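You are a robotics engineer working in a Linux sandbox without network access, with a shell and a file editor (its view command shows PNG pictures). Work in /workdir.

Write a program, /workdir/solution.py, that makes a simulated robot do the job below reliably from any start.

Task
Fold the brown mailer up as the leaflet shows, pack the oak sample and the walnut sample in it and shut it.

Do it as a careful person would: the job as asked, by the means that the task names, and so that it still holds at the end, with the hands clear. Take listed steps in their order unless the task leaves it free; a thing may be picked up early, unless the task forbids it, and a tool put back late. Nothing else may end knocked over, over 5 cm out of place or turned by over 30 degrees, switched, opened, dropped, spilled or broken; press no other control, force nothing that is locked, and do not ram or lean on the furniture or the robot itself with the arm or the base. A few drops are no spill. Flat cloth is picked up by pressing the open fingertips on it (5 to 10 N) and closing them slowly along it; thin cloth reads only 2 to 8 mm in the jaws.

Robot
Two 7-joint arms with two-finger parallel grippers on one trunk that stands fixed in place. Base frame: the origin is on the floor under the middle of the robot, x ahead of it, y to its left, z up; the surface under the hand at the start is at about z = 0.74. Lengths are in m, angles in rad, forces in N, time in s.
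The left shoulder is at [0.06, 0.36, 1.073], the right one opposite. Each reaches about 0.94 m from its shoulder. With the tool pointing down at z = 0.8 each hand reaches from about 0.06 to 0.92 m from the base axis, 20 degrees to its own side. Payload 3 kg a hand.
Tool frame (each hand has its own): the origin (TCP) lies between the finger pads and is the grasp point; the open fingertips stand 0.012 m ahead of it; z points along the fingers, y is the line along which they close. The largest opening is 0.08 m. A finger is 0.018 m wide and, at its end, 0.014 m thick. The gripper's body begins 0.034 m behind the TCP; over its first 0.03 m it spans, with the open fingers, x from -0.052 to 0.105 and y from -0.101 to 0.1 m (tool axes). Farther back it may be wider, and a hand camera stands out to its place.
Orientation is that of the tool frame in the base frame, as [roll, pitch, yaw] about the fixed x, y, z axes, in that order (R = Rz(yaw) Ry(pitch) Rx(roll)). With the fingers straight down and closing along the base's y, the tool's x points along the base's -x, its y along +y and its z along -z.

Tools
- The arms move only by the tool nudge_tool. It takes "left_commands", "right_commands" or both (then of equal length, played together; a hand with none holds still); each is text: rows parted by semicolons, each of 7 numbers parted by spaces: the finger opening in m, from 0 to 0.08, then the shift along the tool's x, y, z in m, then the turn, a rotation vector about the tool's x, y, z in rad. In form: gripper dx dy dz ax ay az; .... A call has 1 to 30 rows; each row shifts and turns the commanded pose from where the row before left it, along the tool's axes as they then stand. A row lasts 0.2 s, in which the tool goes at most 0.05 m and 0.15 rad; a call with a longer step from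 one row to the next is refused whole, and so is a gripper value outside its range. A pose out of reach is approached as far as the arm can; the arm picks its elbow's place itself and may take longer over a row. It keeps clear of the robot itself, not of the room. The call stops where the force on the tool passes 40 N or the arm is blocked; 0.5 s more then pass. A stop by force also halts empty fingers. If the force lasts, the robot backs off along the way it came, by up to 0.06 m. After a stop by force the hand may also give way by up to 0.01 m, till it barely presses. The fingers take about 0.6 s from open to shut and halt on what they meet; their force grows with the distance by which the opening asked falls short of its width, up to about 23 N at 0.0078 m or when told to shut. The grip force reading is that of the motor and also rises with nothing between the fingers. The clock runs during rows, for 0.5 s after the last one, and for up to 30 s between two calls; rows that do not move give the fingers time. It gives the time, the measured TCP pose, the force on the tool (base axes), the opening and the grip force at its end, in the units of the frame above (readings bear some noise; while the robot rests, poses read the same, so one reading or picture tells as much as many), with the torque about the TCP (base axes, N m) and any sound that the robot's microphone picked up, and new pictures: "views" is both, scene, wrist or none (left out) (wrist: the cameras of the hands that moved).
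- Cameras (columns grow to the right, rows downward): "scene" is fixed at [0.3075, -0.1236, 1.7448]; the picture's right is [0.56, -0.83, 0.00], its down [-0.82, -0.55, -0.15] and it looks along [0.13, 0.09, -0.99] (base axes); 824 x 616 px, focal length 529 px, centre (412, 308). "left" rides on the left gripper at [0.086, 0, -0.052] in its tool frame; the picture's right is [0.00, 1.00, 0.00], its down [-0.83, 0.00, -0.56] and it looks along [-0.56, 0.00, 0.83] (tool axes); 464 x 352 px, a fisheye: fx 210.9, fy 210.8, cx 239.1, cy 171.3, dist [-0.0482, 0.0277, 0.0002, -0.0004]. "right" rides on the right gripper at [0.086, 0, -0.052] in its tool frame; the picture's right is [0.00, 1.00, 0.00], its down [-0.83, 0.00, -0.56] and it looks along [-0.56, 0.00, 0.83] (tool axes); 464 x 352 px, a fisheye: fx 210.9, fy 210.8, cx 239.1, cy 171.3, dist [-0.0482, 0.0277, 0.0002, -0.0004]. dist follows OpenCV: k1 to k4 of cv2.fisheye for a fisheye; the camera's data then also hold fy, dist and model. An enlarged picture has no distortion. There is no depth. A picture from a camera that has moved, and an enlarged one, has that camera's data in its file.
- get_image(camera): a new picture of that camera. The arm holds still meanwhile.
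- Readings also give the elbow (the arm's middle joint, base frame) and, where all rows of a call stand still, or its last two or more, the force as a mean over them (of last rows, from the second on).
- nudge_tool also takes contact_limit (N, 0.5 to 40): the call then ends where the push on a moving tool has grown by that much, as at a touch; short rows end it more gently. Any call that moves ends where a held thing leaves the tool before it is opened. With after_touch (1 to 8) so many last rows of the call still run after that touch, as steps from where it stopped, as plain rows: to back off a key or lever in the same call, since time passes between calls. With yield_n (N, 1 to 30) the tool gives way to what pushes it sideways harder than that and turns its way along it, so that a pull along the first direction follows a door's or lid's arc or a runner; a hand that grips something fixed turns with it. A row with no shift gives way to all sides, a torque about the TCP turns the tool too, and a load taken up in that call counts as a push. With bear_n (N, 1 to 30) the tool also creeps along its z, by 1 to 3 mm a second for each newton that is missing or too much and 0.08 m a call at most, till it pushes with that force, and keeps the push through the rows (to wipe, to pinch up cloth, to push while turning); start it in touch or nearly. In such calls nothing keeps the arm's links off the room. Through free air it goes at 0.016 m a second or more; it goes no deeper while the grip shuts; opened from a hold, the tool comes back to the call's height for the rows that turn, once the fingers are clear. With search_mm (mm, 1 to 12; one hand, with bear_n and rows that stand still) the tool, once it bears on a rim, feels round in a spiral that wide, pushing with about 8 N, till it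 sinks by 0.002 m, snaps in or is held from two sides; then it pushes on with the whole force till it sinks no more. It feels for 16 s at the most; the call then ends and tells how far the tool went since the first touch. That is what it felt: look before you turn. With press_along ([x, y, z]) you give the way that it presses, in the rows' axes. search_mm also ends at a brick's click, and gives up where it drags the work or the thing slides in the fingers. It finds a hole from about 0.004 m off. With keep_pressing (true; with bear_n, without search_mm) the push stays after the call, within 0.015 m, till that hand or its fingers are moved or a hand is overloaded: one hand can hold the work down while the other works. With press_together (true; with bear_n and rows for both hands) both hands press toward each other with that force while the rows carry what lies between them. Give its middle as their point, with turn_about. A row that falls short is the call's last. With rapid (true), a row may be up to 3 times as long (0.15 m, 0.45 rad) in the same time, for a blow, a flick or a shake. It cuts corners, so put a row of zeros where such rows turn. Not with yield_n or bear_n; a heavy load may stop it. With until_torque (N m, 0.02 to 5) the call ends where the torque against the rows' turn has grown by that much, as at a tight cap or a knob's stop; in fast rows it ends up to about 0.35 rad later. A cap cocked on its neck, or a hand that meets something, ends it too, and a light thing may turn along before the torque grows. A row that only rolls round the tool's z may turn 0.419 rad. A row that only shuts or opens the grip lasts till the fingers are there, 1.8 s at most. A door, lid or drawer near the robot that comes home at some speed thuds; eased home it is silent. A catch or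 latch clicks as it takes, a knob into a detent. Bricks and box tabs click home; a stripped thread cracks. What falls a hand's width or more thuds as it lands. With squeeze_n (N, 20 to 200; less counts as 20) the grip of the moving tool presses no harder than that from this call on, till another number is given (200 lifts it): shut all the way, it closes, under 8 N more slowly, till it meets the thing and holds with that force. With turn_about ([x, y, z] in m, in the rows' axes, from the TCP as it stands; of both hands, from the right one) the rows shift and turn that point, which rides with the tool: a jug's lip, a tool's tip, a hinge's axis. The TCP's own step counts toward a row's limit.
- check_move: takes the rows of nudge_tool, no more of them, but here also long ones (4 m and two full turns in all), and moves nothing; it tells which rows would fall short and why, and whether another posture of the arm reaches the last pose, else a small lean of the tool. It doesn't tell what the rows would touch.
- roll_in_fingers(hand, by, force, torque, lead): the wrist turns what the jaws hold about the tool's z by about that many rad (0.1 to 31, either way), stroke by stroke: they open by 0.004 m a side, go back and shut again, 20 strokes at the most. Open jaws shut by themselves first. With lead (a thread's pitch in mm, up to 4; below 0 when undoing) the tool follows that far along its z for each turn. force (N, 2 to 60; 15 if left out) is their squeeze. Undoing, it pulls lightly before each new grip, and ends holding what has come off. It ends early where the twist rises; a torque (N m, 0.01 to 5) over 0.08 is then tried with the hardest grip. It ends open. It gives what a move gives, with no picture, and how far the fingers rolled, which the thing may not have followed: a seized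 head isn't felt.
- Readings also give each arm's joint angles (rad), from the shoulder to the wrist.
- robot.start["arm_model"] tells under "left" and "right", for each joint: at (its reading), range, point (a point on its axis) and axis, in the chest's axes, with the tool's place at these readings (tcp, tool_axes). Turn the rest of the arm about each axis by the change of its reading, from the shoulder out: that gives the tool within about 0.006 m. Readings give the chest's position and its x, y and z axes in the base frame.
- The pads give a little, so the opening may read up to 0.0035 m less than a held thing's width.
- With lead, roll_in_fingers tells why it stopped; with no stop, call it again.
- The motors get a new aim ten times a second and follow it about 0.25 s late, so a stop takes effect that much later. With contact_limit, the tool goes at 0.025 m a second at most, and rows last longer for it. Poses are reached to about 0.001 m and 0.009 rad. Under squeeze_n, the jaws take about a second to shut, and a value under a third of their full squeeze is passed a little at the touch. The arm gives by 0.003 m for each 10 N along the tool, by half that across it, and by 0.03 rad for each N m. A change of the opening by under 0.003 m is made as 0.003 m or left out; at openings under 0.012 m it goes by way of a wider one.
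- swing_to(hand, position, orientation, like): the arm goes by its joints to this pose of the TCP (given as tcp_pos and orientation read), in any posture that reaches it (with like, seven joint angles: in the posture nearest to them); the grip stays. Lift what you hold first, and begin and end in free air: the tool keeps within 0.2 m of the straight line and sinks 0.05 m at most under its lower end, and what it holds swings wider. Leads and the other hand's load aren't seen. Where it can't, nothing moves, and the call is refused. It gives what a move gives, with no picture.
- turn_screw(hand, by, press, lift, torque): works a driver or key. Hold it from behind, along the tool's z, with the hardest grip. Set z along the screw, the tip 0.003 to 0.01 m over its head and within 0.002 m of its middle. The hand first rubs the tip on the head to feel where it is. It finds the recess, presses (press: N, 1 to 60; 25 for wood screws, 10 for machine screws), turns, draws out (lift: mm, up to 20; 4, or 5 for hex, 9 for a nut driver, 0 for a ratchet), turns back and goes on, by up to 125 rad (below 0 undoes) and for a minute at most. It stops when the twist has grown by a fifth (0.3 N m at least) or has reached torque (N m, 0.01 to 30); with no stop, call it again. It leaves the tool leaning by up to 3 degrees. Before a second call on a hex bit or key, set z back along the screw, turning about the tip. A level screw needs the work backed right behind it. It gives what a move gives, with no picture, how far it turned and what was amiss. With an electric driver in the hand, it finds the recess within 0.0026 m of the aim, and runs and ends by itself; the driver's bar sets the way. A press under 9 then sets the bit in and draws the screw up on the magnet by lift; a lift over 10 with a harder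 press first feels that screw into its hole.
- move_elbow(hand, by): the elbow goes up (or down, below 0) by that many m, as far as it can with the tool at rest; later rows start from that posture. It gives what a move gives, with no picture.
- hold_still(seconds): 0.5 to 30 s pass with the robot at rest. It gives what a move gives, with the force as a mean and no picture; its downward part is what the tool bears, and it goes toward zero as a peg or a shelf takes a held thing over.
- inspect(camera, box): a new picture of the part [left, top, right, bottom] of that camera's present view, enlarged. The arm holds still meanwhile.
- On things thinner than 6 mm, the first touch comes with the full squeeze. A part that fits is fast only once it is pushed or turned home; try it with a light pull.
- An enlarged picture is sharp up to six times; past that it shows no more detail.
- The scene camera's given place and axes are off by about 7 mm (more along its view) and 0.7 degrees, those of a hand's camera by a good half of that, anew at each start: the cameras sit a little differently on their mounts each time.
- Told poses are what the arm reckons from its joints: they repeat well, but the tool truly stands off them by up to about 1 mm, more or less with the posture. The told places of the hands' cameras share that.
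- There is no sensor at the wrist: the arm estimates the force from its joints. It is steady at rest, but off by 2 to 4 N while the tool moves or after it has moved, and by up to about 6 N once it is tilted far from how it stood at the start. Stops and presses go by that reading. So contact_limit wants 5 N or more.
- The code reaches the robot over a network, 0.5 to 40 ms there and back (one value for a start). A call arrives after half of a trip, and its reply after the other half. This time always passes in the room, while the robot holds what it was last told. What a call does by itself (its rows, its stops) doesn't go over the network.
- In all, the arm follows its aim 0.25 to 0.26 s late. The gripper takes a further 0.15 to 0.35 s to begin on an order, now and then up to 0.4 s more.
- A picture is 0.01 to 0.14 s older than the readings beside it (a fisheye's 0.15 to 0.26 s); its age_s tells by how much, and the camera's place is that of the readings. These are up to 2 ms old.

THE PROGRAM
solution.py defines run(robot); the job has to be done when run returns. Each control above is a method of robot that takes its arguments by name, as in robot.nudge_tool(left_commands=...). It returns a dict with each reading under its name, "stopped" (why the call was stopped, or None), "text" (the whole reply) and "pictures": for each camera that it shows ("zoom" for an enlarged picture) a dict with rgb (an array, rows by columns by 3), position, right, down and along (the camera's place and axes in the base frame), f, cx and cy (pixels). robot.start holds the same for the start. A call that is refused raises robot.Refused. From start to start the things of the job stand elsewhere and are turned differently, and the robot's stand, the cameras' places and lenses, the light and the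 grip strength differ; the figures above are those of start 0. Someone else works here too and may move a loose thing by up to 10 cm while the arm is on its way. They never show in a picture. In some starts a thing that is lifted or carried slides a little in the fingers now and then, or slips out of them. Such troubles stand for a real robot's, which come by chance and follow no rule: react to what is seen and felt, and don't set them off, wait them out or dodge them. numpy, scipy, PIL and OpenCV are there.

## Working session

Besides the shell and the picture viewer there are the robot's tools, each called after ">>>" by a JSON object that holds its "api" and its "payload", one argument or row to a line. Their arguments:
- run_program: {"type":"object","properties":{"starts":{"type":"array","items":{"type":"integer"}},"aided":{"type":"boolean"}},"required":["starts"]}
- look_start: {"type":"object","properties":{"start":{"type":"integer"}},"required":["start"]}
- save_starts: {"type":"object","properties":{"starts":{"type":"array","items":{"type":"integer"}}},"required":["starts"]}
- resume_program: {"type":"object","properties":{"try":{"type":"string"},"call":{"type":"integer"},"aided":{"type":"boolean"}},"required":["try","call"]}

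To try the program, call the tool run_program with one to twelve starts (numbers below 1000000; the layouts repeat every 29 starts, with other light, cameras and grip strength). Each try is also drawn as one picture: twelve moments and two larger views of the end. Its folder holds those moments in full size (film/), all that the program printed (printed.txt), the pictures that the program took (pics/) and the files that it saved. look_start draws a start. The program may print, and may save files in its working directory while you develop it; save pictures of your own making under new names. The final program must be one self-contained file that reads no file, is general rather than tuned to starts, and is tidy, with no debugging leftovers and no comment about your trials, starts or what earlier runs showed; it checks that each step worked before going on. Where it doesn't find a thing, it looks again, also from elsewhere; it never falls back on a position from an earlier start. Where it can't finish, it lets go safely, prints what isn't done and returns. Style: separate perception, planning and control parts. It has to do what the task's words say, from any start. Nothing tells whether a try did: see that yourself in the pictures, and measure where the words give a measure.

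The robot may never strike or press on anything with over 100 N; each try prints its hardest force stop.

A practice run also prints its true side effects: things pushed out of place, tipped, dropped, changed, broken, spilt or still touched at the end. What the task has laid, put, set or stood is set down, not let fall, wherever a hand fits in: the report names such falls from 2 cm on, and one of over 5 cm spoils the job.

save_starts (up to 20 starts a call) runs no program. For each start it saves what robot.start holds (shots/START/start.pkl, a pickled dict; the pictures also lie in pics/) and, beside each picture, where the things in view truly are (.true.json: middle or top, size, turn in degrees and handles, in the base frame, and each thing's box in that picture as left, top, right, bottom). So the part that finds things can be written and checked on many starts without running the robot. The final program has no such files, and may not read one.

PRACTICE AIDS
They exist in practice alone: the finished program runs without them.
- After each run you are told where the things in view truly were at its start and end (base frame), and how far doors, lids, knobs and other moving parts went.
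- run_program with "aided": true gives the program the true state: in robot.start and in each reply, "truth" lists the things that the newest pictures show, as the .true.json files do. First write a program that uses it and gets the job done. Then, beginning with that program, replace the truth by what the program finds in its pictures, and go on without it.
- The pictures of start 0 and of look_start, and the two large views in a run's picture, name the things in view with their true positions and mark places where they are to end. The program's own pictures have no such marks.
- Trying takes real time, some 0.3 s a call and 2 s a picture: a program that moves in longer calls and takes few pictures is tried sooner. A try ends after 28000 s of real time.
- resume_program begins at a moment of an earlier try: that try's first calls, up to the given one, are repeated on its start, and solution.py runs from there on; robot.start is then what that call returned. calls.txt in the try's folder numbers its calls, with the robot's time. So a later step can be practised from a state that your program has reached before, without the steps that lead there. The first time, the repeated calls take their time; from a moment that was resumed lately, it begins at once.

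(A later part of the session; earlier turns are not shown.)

```bash
cd /workdir; cat src/p1_perception.py; cat src/p2_hinges.py
```

```text
# ======================================================================================
# Perception
# ======================================================================================

CELL = 5
MAP_X, MAP_Y = np.arange(100, 1100, CELL), np.arange(-620, 720, CELL)
WARM_EDGE = .19                                    # half way from the bench's tint to the card's
MOUNT_ERROR = vec(3, 3, 3, .005, .005, .005)       # mm and rad


class Camera:
    """What is learnt about one hand camera: how it sits on its mount and how it sees the bench."""

    def __init__(self):
        self.mount = np.zeros(6)
        self.tint = None

    def learn_tint(self, chroma):
        counts, reds, blues = np.histogram2d(*chroma.reshape(-1, 2).T, bins=60, range=((-.45, .15), (-.55, .05)))
        reds, blues = reds[:-1] + .005, blues[:-1] + .005
        greenish = reds[:, None] + blues < -.14
        i, j = np.unravel_index(cv2.GaussianBlur(counts * greenish, (0, 0), 2.5).argmax(), counts.shape)
        self.tint = vec(reds[i], blues[j])


class View:
    """One picture of a hand camera."""

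    def __init__(self, picture, camera):
        self.picture, self.camera = picture, camera
        light = np.log(cv2.GaussianBlur(np.asarray(picture["rgb"], np.float32), (0, 0), .6) + 4)
        chroma = light[..., ::2] - light[..., 1:2]
        if camera.tint is None:
            camera.learn_tint(chroma)
        self.layers = np.dstack([chroma - camera.tint, light[..., 1]]).astype(np.float32)
        self.told_axes = np.c_[picture["right"], picture["down"], picture["along"]]

    @property
    def eye(self):
        return np.asarray(self.picture["position"]) * 1000 + self.told_axes @ self.camera.mount[:3]

    @property
    def axes(self):
        return self.told_axes @ Rotation.from_rotvec(self.camera.mount[3:]).as_matrix()

    def pixels(self, points):
        """The fisheye's columns and rows of these points; far outside for points out of its field."""
        p, rays = self.picture, (points - self.eye) @ self.axes
        radius = np.hypot(rays[..., 0], rays[..., 1]) + 1e-9
        angle = np.arctan2(radius, rays[..., 2])
        bent = angle * np.polyval([*p["dist"][::-1], 1], angle ** 2)
        pixels = rays[..., :2] * (bent / radius)[..., None] * (p["f"], p["fy"]) + (p["cx"], p["cy"])
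        return np.where((angle < 1.04)[..., None], pixels, -100)

    def colours(self, points):
        """Warmth and paleness against the bench, and brightness; not a number where nothing is seen."""
        pixels = self.pixels(points).astype(np.float32)
        flat = pixels.reshape(len(pixels), -1, 2) if pixels.size else np.zeros((1, 1, 2), np.float32)
        found = cv2.remap(self.layers, flat, None, cv2.INTER_LINEAR, borderValue=(np.nan,) * 3)
        return np.moveaxis(np.resize(found, (*pixels.shape[:-1], 3)), -1, 0)

    def classes(self, points):
        """Where the bench is seen, and where card or wood."""
        warm, pale, _ = self.colours(points)
        return (warm > -.2) & (warm < .13) & (abs(pale) < .11), (warm > .24) & (pale < .1)


class Eyes:
    def __init__(self, robot):
        self.robot = robot
        self.cameras = {hand: Camera() for hand in HANDS}

    def look(self, hands=HANDS):
        return [View(self.robot.get_image(camera=hand)["pictures"][hand], self.cameras[hand]) for hand in hands]


def map_points(z):
    return lattice(MAP_X, MAP_Y, [z])[:, :, 0]


def map_cells(points):
    cells = np.rint((points[..., :2] - (MAP_X[0], MAP_Y[0])) / CELL).astype(int)
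    return cells[..., 0].clip(0, len(MAP_X) - 1), cells[..., 1].clip(0, len(MAP_Y) - 1)


def carve(views, z):
    """A map at the height z: -1 where some view sees the bench, else 1 where one sees card or wood."""
    bench, brown = np.any([view.classes(map_points(z)) for view in views], 0)
    return np.where(bench, -1, brown).astype(np.float32)


def footprint(thing, margin=0):
    """The map cells under a thing."""
    mask = np.zeros((len(MAP_X), len(MAP_Y)), np.uint8)
    rim = np.stack(map_cells(thing.rim())[::-1], -1).astype(np.int32)
    for index in range(len(thing.shape.names)):
        cv2.fillConvexPoly(mask, cv2.convexHull(rim[thing.shape.rim_panel == index]), 1)
    return cv2.distanceTransform(1 - mask, cv2.DIST_L2, 5) * CELL <= margin


def search(thing, views, taken=(), yaws=range(0, 360, 5)):
    """Try the thing all over the bench, away from the taken things. Gives the best place and its score."""
    z = thing.frame.origin[2]
    middle = Frame(vec(MAP_X.mean(), MAP_Y.mean(), z), 0)
    model = thing.at(middle)
    body = middle.local(model.face())
    ring = middle.local(map_points(z)[footprint(model, 25) & ~footprint(model, 10)])
    body, ring = body[::1 + len(body) // 200], ring[::1 + len(ring) // 200]
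    levels = np.rint(body[:, 2] / 15) * 15
    maps = {level: carve(views, z + level) for level in {0, *levels}}
    free = ~np.any([footprint(other, 15) for other in taken] + [np.zeros_like(maps[0], bool)], 0)
    reach = int(np.linalg.norm(ring, axis=1).max() / CELL) + 2
    maps = {level: np.pad(found * free, reach) for level, found in maps.items()}
    probes = [(p, level, 1 / len(body)) for p, level in zip(body, levels)] + [(p, 0, -1 / len(ring)) for p in ring]
    best = (-np.inf,)
    for yaw in yaws:
        score, axes = np.zeros(free.shape, np.float32), rotation(Z, yaw)
        for point, level, weight in probes:
            i, j = np.rint((axes @ point)[:2] / CELL).astype(int) + reach
            score += weight * maps[level][i:i + free.shape[0], j:j + free.shape[1]]
        i, j = np.unravel_index(score.argmax(), score.shape)
        best = max(best, (score[i, j] / 2, MAP_X[i], MAP_Y[j], yaw))
    return thing.at(Frame(vec(best[1], best[2], z), best[3])), best[0]


def contour(thing, view, chosen=slice(None)):
    """The panels' rims as the camera sees them: panel, point, and the step of one pixel outward."""
    shape = thing.shape
    panels = shape.rim_panel[chosen]
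    points, outward = thing.placed(panels, shape.rim[chosen]), thing.turned(panels, shape.rim_normal[chosen])
    sight, normal = points - view.eye, thing.axes[panels, :, 2]
    face = -normal * np.sign(dot(sight, outward) * dot(sight, normal))[:, None]
    step = unit(np.cross(np.cross(normal, outward), sight))
    step *= (np.sign(dot(step, outward + face)) * np.linalg.norm(sight, axis=1) / view.picture["f"])[:, None]
    return panels, points + face * shape.thickness / 2, step


def silhouette(thing, view):
    """The part of the contour that has nothing of the thing behind it or in front."""
    panels, points, step = contour(thing, view)
    for distance in (3, .6):
        clear = np.isinf(thing.first_hit(view.eye, points + distance * step))
        panels, points, step = panels[clear], points[clear], step[clear]
    return panels, points, step


def find_edges(view, points, step, reach):
    """How many pixels outward card or wood ends and the bench begins; not a number where it does not."""
    offsets = np.arange(-reach - 3, reach + 3.1, .5)
    line = points[:, None] + offsets[:, None] * step[:, None]
    bench, brown = view.classes(line)
    level = view.colours(line)[0] - WARM_EDGE
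    inner, outer = level[:, 5:-6], level[:, 6:-5]
    edge = (inner > 0) & (outer <= 0) & brown[:, :-11] & bench[:, 11:]
    places = np.where(edge, offsets[5:-6] + .5 * inner / np.maximum(inner - outer, 1e-6), np.inf)
    nearest = np.take_along_axis(places, abs(places).argmin(1)[:, None], 1)[:, 0]
    return np.where(np.isfinite(nearest), nearest, np.nan)


def fit(thing, views, hinges=(), calibrate=False, height_error=.01, reaches=(10, 6, 3, 2)):
    """Bring the thing's silhouette onto the edges in the views, by its place and the given hinges.

    With calibrate, the cameras' mounts are fitted too.
    """
    cameras = list({id(view.camera): view.camera for view in views}.values()) if calibrate else []
    spread = np.r_[15, 15, height_error, 8, [5] * len(hinges), np.tile(MOUNT_ERROR, len(cameras))]
    change = np.r_[np.zeros(4 + len(hinges)), *(camera.mount for camera in cameras)]
    start = thing
    for reach in reaches:
        rows, misses = [], []
        for view in views:
            panels, points, step = silhouette(thing, view)
            miss = find_edges(view, points, step, reach)
            gain = step / dot(step, step)[:, None]
            columns = [gain, np.radians(np.cross(points - thing.frame.origin, gain)[:, 2])]
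            for hinge in hinges:
                pivot, axis = thing.hinge(hinge)
                columns.append(np.radians(np.cross(points - pivot, gain) @ axis) * thing.shape.carried_by(hinge)[panels])
            for camera in cameras:
                effect = -np.c_[gain @ view.axes, np.cross(points - view.eye, gain) @ view.axes]
                columns.append(effect * (camera is view.camera))
            rows.append(np.column_stack(columns)[np.isfinite(miss)])
            misses.append(miss[np.isfinite(miss)])
        rows, misses, delta = np.vstack(rows), np.concatenate(misses), np.zeros(len(change))
        for scale in (.5, .35, .25, .25):
            weights = 1 / (1 + ((misses - rows @ delta) / (scale * reach)) ** 2)
            normal = rows.T * weights @ rows + np.diag(spread ** -2.)
            delta = np.linalg.solve(normal, rows.T @ (weights * misses) - change / spread ** 2)
        change = change + delta
        frame = Frame(start.frame.origin + change[:3], start.frame.yaw + change[3])
        thing = start.at(frame).folded({h: start.angle(h) + a for h, a in zip(hinges, change[4:])})
        for camera, mount in zip(cameras, change[4 + len(hinges):].reshape(-1, 6)):
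            camera.mount = mount
    return thing


def support(thing, views):
    """The share of the visible silhouette that lies on an edge between brown and bench."""
    hits = tests = 0
    for view in views:
        _, points, step = silhouette(thing, view)
        inside, outside = (view.classes(points + distance * step) for distance in (-4, 4))
        found = np.isfinite(find_edges(view, points, step, 2))
        hits += found.sum()
        tests += (found | (np.any(inside, 0) & np.any(outside, 0))).sum()
    return hits / (tests + 10)


def read_hinge(thing, views, hinge, angles):
    """The thing with this hinge at the one of the angles that agrees best with the views."""
    return thing
```

```bash
cd /workdir; cat src/p3_paths.py
```

```text
# ======================================================================================
# Planning: the hands' poses for each fold, in the mailer's frame, for a worker on the right
# ======================================================================================

FINGER_X, FINGER_Y = 9, 14                  # half a fingertip's width, and its thickness
MID = CARD / 2
LID_HINGE = vec(0, 57.5, 62.5)
LID, TUCK = 109.6, 53.9                     # their lengths


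def ramp(x, xs, ys):
    return float(np.interp(x, xs, ys))


def leaning(angle, toward, camera):
    """The axes of a hand that leans toward one azimuth, with its camera on the side of another."""
    upright = np.c_[heading(camera), heading(camera - 90), -Z]
    return rotation(heading(toward + 90), angle) @ upright


def by_corner(point, axes, x=0, y=0, gap=0):
    """The pose that puts the spot (x, y) of the fingertips' end on the point."""
    return Way(point - axes[:, 0] * x - axes[:, 1] * y, axes, gap)


def by_back(point, axes, direction, gap=0):
    """The end of the finger's back that looks along the direction is on the point."""
    return by_corner(point, axes, 0, (FINGER_Y + gap / 2) * np.sign(axes[:, 1] @ direction), gap)


def by_lead(point, axes, direction, gap=0):
    """The fingertip corner that stands out farthest along the direction is on the point."""
    x, y, _ = np.sign(direction @ axes)
    return by_corner(point, axes, FINGER_X * x, (FINGER_Y + gap / 2) * y, gap)


def standing(u, v, axes, gap):
    """The fingertips stand on the flat card."""
    return Way(vec(u, v, by_lead(CARD * Z, axes, -Z, gap).tip[2]), axes, gap)


def chain(hinge, outward, lengths, angles):
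    """The end of a row of panels, the last one's direction and the normal of its inner face."""
    slopes = np.cumsum(angles)
    end = hinge + sum(length * (outward * cos(slope) + Z * sin(slope)) for length, slope in zip(lengths, slopes))
    return end, outward * cos(slopes[-1]) + Z * sin(slopes[-1]), Z * cos(slopes[-1]) - outward * sin(slopes[-1])


def past_edge(axes, along, turned):
    """The way in which a fingertip overlaps an edge: along the finger at first, then down the panel's face."""
    share = ramp(turned, (0, 15), (0, 1))
    return (1 - share) * axes[:, 2] - share * along


def lip(hinge, outward, length, angle, preload, lean):
    """A finger's back presses on a free edge and lifts it by friction."""
    end, along, normal = chain(hinge, outward, [length], [angle])
    axes = leaning(lean, -90 * outward[1], 0)
    return by_back(end + MID * normal - preload * along + CARD * axes[:, 2], axes, -outward)


def side_hold(u, v=0, gap=70):
    """The open fingers pin a flat panel on the left."""
    return standing(-u, v, leaning(20, 180, 180), gap)


def wall_grip(u, z, angle, lean, gap):
    """The jaws stand round the front wall."""
    along = vec(0, -cos(angle), sin(angle))
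    return Way(vec(u, -56.5, MID) + (z - MID) * along, rotation(X, 90 - angle) @ leaning(lean, 0, 0), gap)


DRAG_SPOT = vec(0, 50, CARD)
BASE_HOLD = standing(-25, 15, leaning(42, 90, -90), 0)
FRONT_HINGE = vec(42, -56.5, MID)


def front_lip(angle, preload):
    return lip(FRONT_HINGE, -Y, 60.3, angle, preload, 10)


def front_push(angle, preload=5, overlap=0):
    """The finger gets under the front wall's edge and pushes it over."""
    axes = leaning(ramp(angle, (50, 100, 130, 145), (0, 33, 33, 26)), -90, 0)
    end, along, normal = chain(FRONT_HINGE, -Y, [60.3], [angle])
    on_edge = end - preload * along + overlap * axes[:, 2]
    on_face = FRONT_HINGE + ramp(angle, (75, 130), (50, 48)) * along
    share = ramp(angle, (62, 75), (0, 1))
    return by_back((1 - share) * on_edge + share * on_face - MID * normal, axes, Y)


def tuck_lip(angle, preload):
    return lip(vec(25, 227.1, MID), Y, TUCK, angle, preload, 14)


def back_chain(u, angles, length=61 + LID + TUCK):
    """A point on the back wall, lid and tuck flap, so far along them."""
    lengths = np.clip(length - vec(0, 61, 61 + LID), 0, (61, LID, TUCK))
    return chain(vec(u, 56.5, MID), Y, lengths, angles)


def back_hook(angle, preload, overlap=11, gap=36):
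    """The outer finger's pad lifts the tuck flap's edge, and the lid and back wall with it."""
    axes = leaning(10, 90, 0)
    end, _, normal = back_chain(0, (angle, ramp(angle, (0, 12, 25), (0, 13, 20)), ramp(angle, (0, 5, 15), (17, 26, 29))))
    return by_corner(end - MID * normal - preload * Y + overlap * axes[:, 2], axes, 0, -gap / 2, gap)


def back_pinch(angle, gap=0):
    """The jaws hold the tuck flap while the back wall stands at this angle."""
    lid, slope = ramp(angle, (24, 70), (20, 14)), ramp(angle, (24, 60, 110), (80, 90, 104))
    end, along, _ = back_chain(0, (angle, lid, slope - angle - lid))
    return Way(end - 15 * along, leaning(90 - slope, 90, 0), gap)


def back_push(angle, preload=0):
    """The fingertips push from behind, ever nearer to the back wall's crease."""
    angles = angle, ramp(angle, (50, 110, 140, 160), (10, 14, 8, 0)), ramp(angle, (50, 110, 140), (3, 10, 0))
    lean = ramp(angle, (70, 140, 165), (28, 25, 12))
    if angle <= 90:
        end, along, normal = back_chain(15, angles)
        end = end - preload * Y + 20 * past_edge(leaning(lean, 90, -90), along, sum(angles) + lean - 85)
    else:
        end, _, normal = back_chain(15, angles, ramp(angle, (90, 130, 160), (204.5, 94.5, 56.5)))
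    axes = rotation(Y, 12) @ leaning(lean, 90, -90)
    return by_corner(end - MID * normal, axes, FINGER_X, ramp(angle, (100, 130), (0, -FINGER_Y * np.sign(axes[2, 1]))))


def back_ear(angle):
    """One open finger turns the back ear in, while the hand turns with it."""
    gap, turn = 72, min(angle, 90)
    axes = rotation(Z, -turn) @ leaning(ramp(angle, (15, 60, 100, 146), (28, 16, 16, 21)), 0, 0)
    crease = vec(89.8, ramp(angle, (0, 90, 110, 146), (62, 58.5, 59, 62.5)), ramp(angle, (90, 146), (31, 36)))
    touch = crease + ramp(angle, (90, 150), (32, 42)) * heading(-angle) + MID * heading(90 - angle)
    return Way(touch + FINGER_X * heading(-turn) - gap / 2 * heading(90 - turn), axes, gap)


def front_ear(angle):
    axes = rotation(X, ramp(angle, (0, 90, 140), (8, 0, -6))) @ leaning(17, 0, -90)
    radius, x = (ramp(angle, (0, 90), (42, 40)), -1) if angle <= 90 else (ramp(angle, (90, 146), (22, 32)), 1)
    touch = vec(89.8, -58.3, 29) + radius * heading(angle) + MID * heading(angle - 90)
    return by_corner(touch, axes, FINGER_X * x, FINGER_Y)


def lid_nudge(v):
    """The fingers stand behind the upright tuck flap."""
    return Way(vec(40, v, 205), leaning(0, 0, -90), 0)


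def side_push(outer, roll, preload, overlap, lean, gap=0, v=-2):
    """A finger's back bears on the side wall's end; roll is the sum of the two creases over the outer wall."""
    end, along, normal = chain(vec(93.3, v, MID), X, (61, 6.8, 57.7), (outer, .6 * roll, .4 * roll))
    axes = leaning(lean, 180, -90)
    touch = end + ramp(outer + roll, (20, 60), (MID, -MID)) * normal - preload * along
    return by_back(touch + overlap * past_edge(axes, along, outer + roll - lean - 75), axes, -X, gap)


def side_lip(roll, preload):
    return side_push(roll / 10, roll, preload, ramp(roll, (30, 50), (CARD, 6)), 12)


def side_lift(outer):
    return side_push(outer, ramp(outer, (0, 15, 70, 91), (22, 31, 34, 40)), 0, ramp(outer, (45, 70, 91), (12, 22, 19)),
                     ramp(outer, (0, 15, 35, 65, 85), (-15, -28, -28, -10, 0)),
                     ramp(outer, (40, 86), (0, 60)), ramp(outer, (30, 80), (-2, -9)))


def side_roll(roll):
    return side_push(91, roll, 0, ramp(roll, (40, 90), (18, 6)), 0, 60, -9)


def straddle(u, z, gap):
    """One finger is outside the side wall, the other within the box."""
    return Way(vec(u, -9, z), leaning(0, 0, -90), gap)


def lid_axes(angle):
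    """The direction of the lid or tuck flap, by its angle from the upright, and its outer normal."""
    return vec(0, -sin(angle), cos(angle)), vec(0, cos(angle), sin(angle))


def wing_push(angle, clearance=0):
    """The front finger folds the wing while the rear one stays behind the lid."""
    along, normal = lid_axes(7)
    radius = ramp(angle, (110, 150), (41, 37))
    out = radius * cos(angle) + MID * sin(angle) + FINGER_X * sin(20)
    pad = radius * sin(angle) - MID * cos(angle) - ramp(angle, (72, 98), (FINGER_Y, 0)) - clearance
    gap = max(pad + 2.5, 0)
    return Way(LID_HINGE + 58 * along + (82 + out) * X + (gap / 2 - pad) * normal, rotation(X, 7) @ leaning(70, 0, 180), gap)


BACK_STOP = by_lead(vec(-68, 58, 48), leaning(44, 150, 140), -Y, 80)


def on_tuck(lid, tuck, distance):
    """A point of the tuck flap's outer face, so far from its crease."""
    along, normal = lid_axes(lid + tuck)
    return LID_HINGE - 15 * X + LID * lid_axes(lid)[0] + distance * along + MID * normal


def tuck_press(lid, tuck):
    """The shut fingertips bear on the tuck flap's free edge, later on its face."""
    tip = on_tuck(lid, tuck, TUCK) if lid + tuck < 90 else on_tuck(lid, tuck, TUCK - FINGER_Y) - FINGER_Y * Y
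    return Way(tip, leaning(0, 0, 0), 0)


def tuck_fork(lid, tuck, lean, gap):
    """The front fingertip rests on the tuck flap, the rear one stands behind the lid."""
    edge = FINGER_Y if lid + tuck - lean < 90 else 0
    return by_corner(on_tuck(lid, tuck, 30 + edge), leaning(lean, -90, 0), 0, gap / 2 + edge, gap)


def lid_press(lid, gap=66):
    """The rear fingertip rests on the lid."""
    return by_corner(on_tuck(lid, 0, -30), leaning(32, -90, 0), 0, -gap / 2, gap)


GRIP_OFFSET = 24                            # a sample is held so far from its middle


def sample_grip(place, offset):
    """The jaws stand round a sample, toward that one of its ends which is nearer to the front."""
    azimuth = wrap(place.yaw + 90, 180) - 90
    return Way(place.origin + offset * heading(azimuth) + 9 * Z, leaning(4, azimuth, azimuth), 66)


def sample_carry(u, v, z, gap=0):
    return Way(vec(u, v, z), leaning(4, -90, -90), gap)
```

```bash
cd /workdir; cat src/p4_places.py src/p5_control.py
```

```text
# ======================================================================================
# Planning: where on the bench to work
# ======================================================================================

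class Bench:
    """Maps of how far each cell lies inside the bench's edges, and how far from any fixed obstacle."""

    def __init__(self, views, things):
        z = things[0].frame.origin[2]
        free = cv2.morphologyEx(np.uint8(carve(views, z) < 0), cv2.MORPH_OPEN, np.ones((3, 3), np.uint8))
        for thing in things:
            free |= footprint(thing, 20)
        free = cv2.morphologyEx(free, cv2.MORPH_CLOSE, np.ones((3, 3), np.uint8))
        labels = cv2.connectedComponents(free)[1]
        free = labels == labels[map_cells(things[0].frame.origin)]
        top = self.hull(free & (carve(views, z) < 0))
        toward_robot = top.copy()
        toward_robot[0, abs(MAP_Y) < 150] = True
        self.inside = self.depth(top)
        self.room = self.depth(free | (~top & ((self.inside > -45) | self.hull(toward_robot))))

    @staticmethod
    def hull(mask):
        filled = np.zeros(mask.shape, np.uint8)
        return cv2.fillConvexPoly(filled, cv2.convexHull(cv2.findNonZero(np.uint8(mask))), 1) > 0

    @staticmethod
    def depth(mask):
        inner, outer = (cv2.distanceTransform(np.uint8(m), cv2.DIST_L2, 5) for m in (mask, ~mask))
        return (inner - outer) * CELL


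def spread_out(points, places):
    """The map cells of the mailer-frame points, for each of the places (x, y, yaw)."""
    places = np.asarray(places, float)[..., None, :]
    u, v = np.asarray(points, float)[:, :2].T
    c, s = cos(places[..., 2]), sin(places[..., 2])
    return map_cells(np.stack([places[..., 0] + c * u - s * v, places[..., 1] + s * u + c * v], -1))


def both_sides(*points):
    return np.array([(side * u, v) for u, v in points for side in (-1, 1)], float)


class Site(NamedTuple):
    """What a part of the work needs of its place, as points in the mailer's frame."""
    best: tuple             # the x, y and yaw that suit the arms, and how far each may stray
    slack: tuple
    borne: np.ndarray       # these must be over the bench
    low: np.ndarray         # these must be clear of the samples
    wide: np.ndarray        # and these too of all else


BLANK = Thing(MAILER, Frame(np.zeros(3), 0)).rim()[::4, :2]
FLAT_SITE = Site((420, 100, -88), (70, 50, 9), both_sides((185, -60), (185, 60), (85, -85), (60, 300)),
                 np.r_[BLANK, both_sides((45, 315), (75, -165))],
                 np.array([(-45, 350), (0, 350), (45, 350), (290, -25), (290, 25)], float))
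BOX_SITE = Site((520, 60, -90), (35, 55, 8), both_sides((235, -60), (235, 60)),
                np.r_[BLANK[abs(BLANK[:, 1]) < 60], both_sides((262, 0), (200, 110), (200, -110), (180, 180))],
                np.r_[both_sides((290, -30), (290, 30), (345, -25), (345, 25)), [(-150, 205), (-70, 205)]])


def shortfall(field, points, places, margin):
    return np.maximum(margin - field[spread_out(points, places)].min(-1), 0)


def sample_room(sample):
    return Bench.depth(~footprint(sample))


def choose_place(bench, samples, site):
    """The x, y and yaw that best suit the arms, the bench and the samples."""
    places = lattice(range(330, 640, 10), range(-80, 260, 10), range(-104, -55, 4)).reshape(-1, 3)
    cost = (((places - site.best) / site.slack) ** 2).sum(1)
    cost += (shortfall(bench.inside, site.borne, places, 5) / 3) ** 2
    cost += (shortfall(bench.room, np.r_[site.low, site.wide], places, 15) / 3) ** 2
    for sample in samples:
        cost += .7 * (shortfall(sample_room(sample), site.low, places, 20) > 0)
    return places[cost.argmin()]


def place_of(frame):
    return vec(*frame.origin[:2], frame.yaw)


def slide(corners, step=6):
    """Places along a route through the corners, on which the drag spot goes in straight lines."""
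    def spot_offset(yaw):
        return vec(*(rotation(Z, yaw) @ DRAG_SPOT)[:2], 0)

    spots, route = [corner + spot_offset(corner[2]) for corner in corners], []
    for a, b in zip(spots, spots[1:]):
        count = int(max(np.linalg.norm((b - a)[:2]), 2 * abs(b - a)[2]) / step) + 2
        route += [spot - spot_offset(spot[2]) for spot in np.linspace(a, b, count)[1:]]
    return np.array(route)


def choose_route(bench, samples, start, goal):
    """Corners of a route for the flat blank: straight, or with the turn made at a roomier spot."""
    turn = wrap(goal[2] - start[2])
    options = []
    for yaw in [start[2] + turn] + [start[2] + turn - 360 * np.sign(turn)] * int(abs(turn) > 135):
        end = vec(*goal[:2], yaw)
        options.append([start, end])
        for spot in lattice(range(340, 640, 20), range(0, 300, 30)).reshape(-1, 2):
            ends = [vec(*spot - (rotation(Z, a) @ DRAG_SPOT)[:2], a) for a in (start[2], yaw)]
            options.append([start, *ends, end])
    rooms = [sample_room(sample) for sample in samples]

    def cost(corners):
        route = slide(corners, 15)
        lack = shortfall(bench.room, BLANK, route, 15) + shortfall(bench.inside, [DRAG_SPOT], route, 90)
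        return len(route) + (lack ** 2).sum() + sum(25 * shortfall(room, BLANK, route, 15).any() for room in rooms)

    return min(options, key=cost)


def swept(points, places):
    mask = np.zeros((len(MAP_X), len(MAP_Y)), bool)
    mask[spread_out(points, places)] = True
    return mask


def choose_parking(bench, sample, others, work_area):
    """The nearest spot at the right that is clear of the work, with a free way to it."""
    points = map_points(sample.frame.origin[2])
    lack = [85 - Bench.depth(~work_area), 80 - bench.room, 60 - bench.inside, points[..., 1],
            np.linalg.norm(points[..., :2] - (60, -360), axis=-1) - 760, 340 - points[..., 0],
            *(85 - sample_room(other) for other in others)]
    way = sample.frame.origin + np.linspace(0, 1, 8)[1:, None, None, None] * (points - sample.frame.origin)
    lack.append(55 - bench.room[map_cells(way)].min(0))
    cost = np.linalg.norm(points - sample.frame.origin, axis=-1) + (np.maximum(lack, 0) ** 2).sum(0)
    return points[np.unravel_index(cost.argmin(), cost.shape)]


# ======================================================================================
# Planning: the arms' postures
# ======================================================================================

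TIP = 12                                    # the fingertips stand so far ahead of the TCP


class Arm:
    """The kinematics of one arm."""

    def __init__(self, start, hand):
        model, chest = start["arm_model"][hand], np.array(start["chest axes"])
        self.side = -1 if hand == "left" else 1
        self.zero, self.limits = np.array(model["at"]), np.array(model["range"])
        self.pivots = (np.array(model["point"]) @ chest + start["chest position"]) * 1000
        self.axes = unit(np.array(model["axis"]) @ chest)
        self.tool = Rotation.from_matrix((np.array(model["tool_axes"]) @ chest).T).as_matrix()
        self.tip = (np.array(model["tcp"]) @ chest + start["chest position"]) * 1000 + TIP * self.tool[:, 2]

    def forward(self, joints):
        """The fingertips' place, the tool's axes, and the joints' pivots and axes."""
        turn, shift, pivots, axes = np.eye(3), np.zeros(3), [], []
        for pivot, axis, angle in zip(self.pivots, self.axes, np.degrees(joints - self.zero)):
            pivots.append(turn @ pivot + shift)
            axes.append(turn @ axis)
            turn = turn @ rotation(axis, angle)
            shift = pivots[-1] - turn @ pivot
        return turn @ self.tip + shift, turn @ self.tool, np.array(pivots), np.array(axes)

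    def track(self, way, joints, like=None):
        """The joints that reach the pose by the least motion, or nearest to like, and the error left."""
        for count in range(60):
            tip, tool, pivots, axes = self.forward(joints)
            error = np.r_[way.tip - tip, 300 * tool @ turn_between(tool, way.axes)]
            jacobian = np.r_[np.cross(axes, tip - pivots).T, 300 * axes.T]
            inverse = jacobian.T @ np.linalg.inv(jacobian @ jacobian.T + 10 * np.eye(6))
            step = inverse @ error
            if like is not None and count < 50:
                step += (np.eye(7) - inverse @ jacobian) @ (vec(.3, .1, .3, .1, .5, .1, 0) * (like - joints))
            elif abs(error).max() < .05:
                break
            joints = np.clip(joints + step * .3 / max(abs(step).max(), .3), *self.limits.T)
        return joints, np.linalg.norm(error)

    def posture(self, way, elbow):
        """The joints for a pose, with the elbow swung outward by about so many rad."""
        wrist = way.tip - 212 * way.axes[:, 2] - self.pivots[0]
        azimuth = self.side * np.arctan2(wrist[1], wrist[0])
        roll, middle = azimuth - self.side * np.arctan2(way.axes[1, 0], way.axes[0, 0]), self.limits[6].mean()
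        like = vec(azimuth - elbow, .3, elbow, 2.2, 0, .7, middle + wrap(roll - middle, 2 * np.pi))
        return self.track(way, like, like)[0]

    def prepare(self, entry, ways, elbow):
        """The joints at the entry pose from which the ways can be followed, well off the joints' ends."""
        def trial(change):
            first = joints = self.posture(ways[0], elbow + change)
            merit = .12
            for way in ways:
                joints, error = self.track(way, joints)
                merit = min(merit, abs(joints[:, None] - self.limits).min() - (error > 1) * error / 50)
            return merit - .05 * abs(change), first

        merit, joints = trial(0)
        if merit < .12:
            joints = max((trial(change) for change in (0, -.2, .2, -.4, .4, -.6)), key=lambda found: found[0])[1]
        for share in np.linspace(0, 1, 8)[1:]:
            joints = self.track(entry._replace(tip=ways[0].tip + share * (entry.tip - ways[0].tip)), joints)[0]
        return joints


# ======================================================================================
# Control
# ======================================================================================

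STIFFNESS = 3.3                             # N for each mm by which a hand is held off its aim


class Rig:
    """Moves the hands through poses in the base frame."""

    def __init__(self, robot):
        self.robot, self.reading, self.clicks = robot, robot.start, 0
        self.aim = {hand: self.measured(hand) for hand in HANDS}

    def measured(self, hand):
        axes = Rotation.from_euler("xyz", self.reading[hand + "_orientation"]).as_matrix()
        tip = np.array(self.reading[hand + "_tcp_pos"]) * 1000 + TIP * axes[:, 2]
        return Way(tip, axes, float(np.clip(self.width(hand), 0, 80)))

    def width(self, hand):
        return self.reading[hand + "_gripper_width"] * 1000

    def lift_force(self, hand):
        return self.reading[hand + "_force"][2]

    def settle(self, hand):
        """After a stop, a swing or a release, the robot goes on from where the hand stands."""
        self.aim[hand] = self.measured(hand).grip(self.aim[hand].gap)

    def call(self, control, **arguments):
        try:
            self.reading = control(**arguments)
        except self.robot.Refused as refusal:
            raise Trouble(f"the robot refused: {refusal}")
        self.clicks += sum(line.count("click") for line in self.reading["text"].splitlines() if line.startswith("heard"))
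        return self.reading["stopped"]

    def rows(self, paths, step):
        """The paths cut into rows of equal count; None in a path, or its end, holds that hand still."""
        rows = {hand: [self.aim[hand]] for hand in paths}
        for index in range(max(map(len, paths.values()))):
            legs = {}
            for hand, path in paths.items():
                a = rows[hand][-1]
                b = path[index] if index < len(path) and path[index] is not None else a
                legs[hand] = a, b, turn_between(a.axes, b.axes)
            count = max(max(np.linalg.norm(b.back(TIP).tip - a.back(TIP).tip) / step, np.linalg.norm(turn) / .135)
                        for a, b, turn in legs.values())
            for hand, (a, b, turn) in legs.items():
                for share in np.linspace(0, 1, max(int(np.ceil(count - 1e-6)), 1) + 1)[1:]:
                    axes = a.axes @ Rotation.from_rotvec(turn * share).as_matrix()
                    rows[hand].append(Way(a.tip + share * (b.tip - a.tip), axes, b.gap))
        return {hand: ways[1:] for hand, ways in rows.items()}

    def commands(self, hand, ways):
        lines = []
        for a, b in zip([self.aim[hand], *ways], ways):
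            shift = (b.back(TIP).tip - a.back(TIP).tip) @ a.axes
            lines.append(" ".join(f"{x:.6f}" for x in (b.gap / 1000, *shift / 1000, *turn_between(a.axes, b.axes))))
        return ";".join(lines)

    def move(self, paths, step=40, carrying=False, **options):
        """Follow the paths, by at most step a row. A card that slips out of the jaws does not end the move."""
        rows = self.rows(paths, step)
        while any(rows.values()):
            stop = self.call(self.robot.nudge_tool, **options,
                             **{hand + "_commands": self.commands(hand, ways[:30]) for hand, ways in rows.items()})
            if stop:
                done = int(stop.split("row")[1].split()[0].strip(":,")) - 1 if "row" in stop else 0
                paths = {hand: rows[hand][done:] if hand in rows else [self.aim[hand]] for hand in HANDS}
                for hand in rows:
                    self.aim[hand] = self.aim[hand].grip(rows[hand][done].gap)
                for hand in HANDS:
                    self.settle(hand)
                if carrying or "left the tool" not in stop:
                    raise Trouble(stop)
                rows = self.rows(paths, 40)
                continue
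            for hand, ways in rows.items():
                self.aim[hand], rows[hand] = ways[:30][-1], ways[30:]
            if "out of reach" in self.reading["text"]:
                for hand in rows:
                    self.settle(hand)
                raise Trouble("a pose was out of reach")

    def set_gap(self, hand, gap):
        self.move({hand: [self.aim[hand].grip(gap)] * 4})

    def release(self, hand, gap):
        self.set_gap(hand, gap)
        self.settle(hand)

    def swing(self, hand, way, joints):
        stop = self.call(self.robot.swing_to, hand=hand, position=(way.back(TIP).tip / 1000).tolist(),
                         orientation=Rotation.from_matrix(way.axes).as_euler("xyz").tolist(), like=joints.tolist())
        self.settle(hand)
        if stop:
            raise Trouble(stop)

    def press(self, hand, way, force):
        """Come down slowly from just above the pose till the fingertips push with this force."""
        idle, depth = self.lift_force(hand), force / STIFFNESS
        self.move({hand: [way.up(-depth)]}, step=2)
        felt = self.lift_force(hand) - idle
        if felt < 1:
            raise Trouble("the fingers met nothing")
        if felt < force - 4:
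            self.move({hand: [way.up(-depth - (force - felt) / STIFFNESS)]}, step=2)

    def wait(self, seconds):
        self.call(self.robot.hold_still, seconds=seconds)
```

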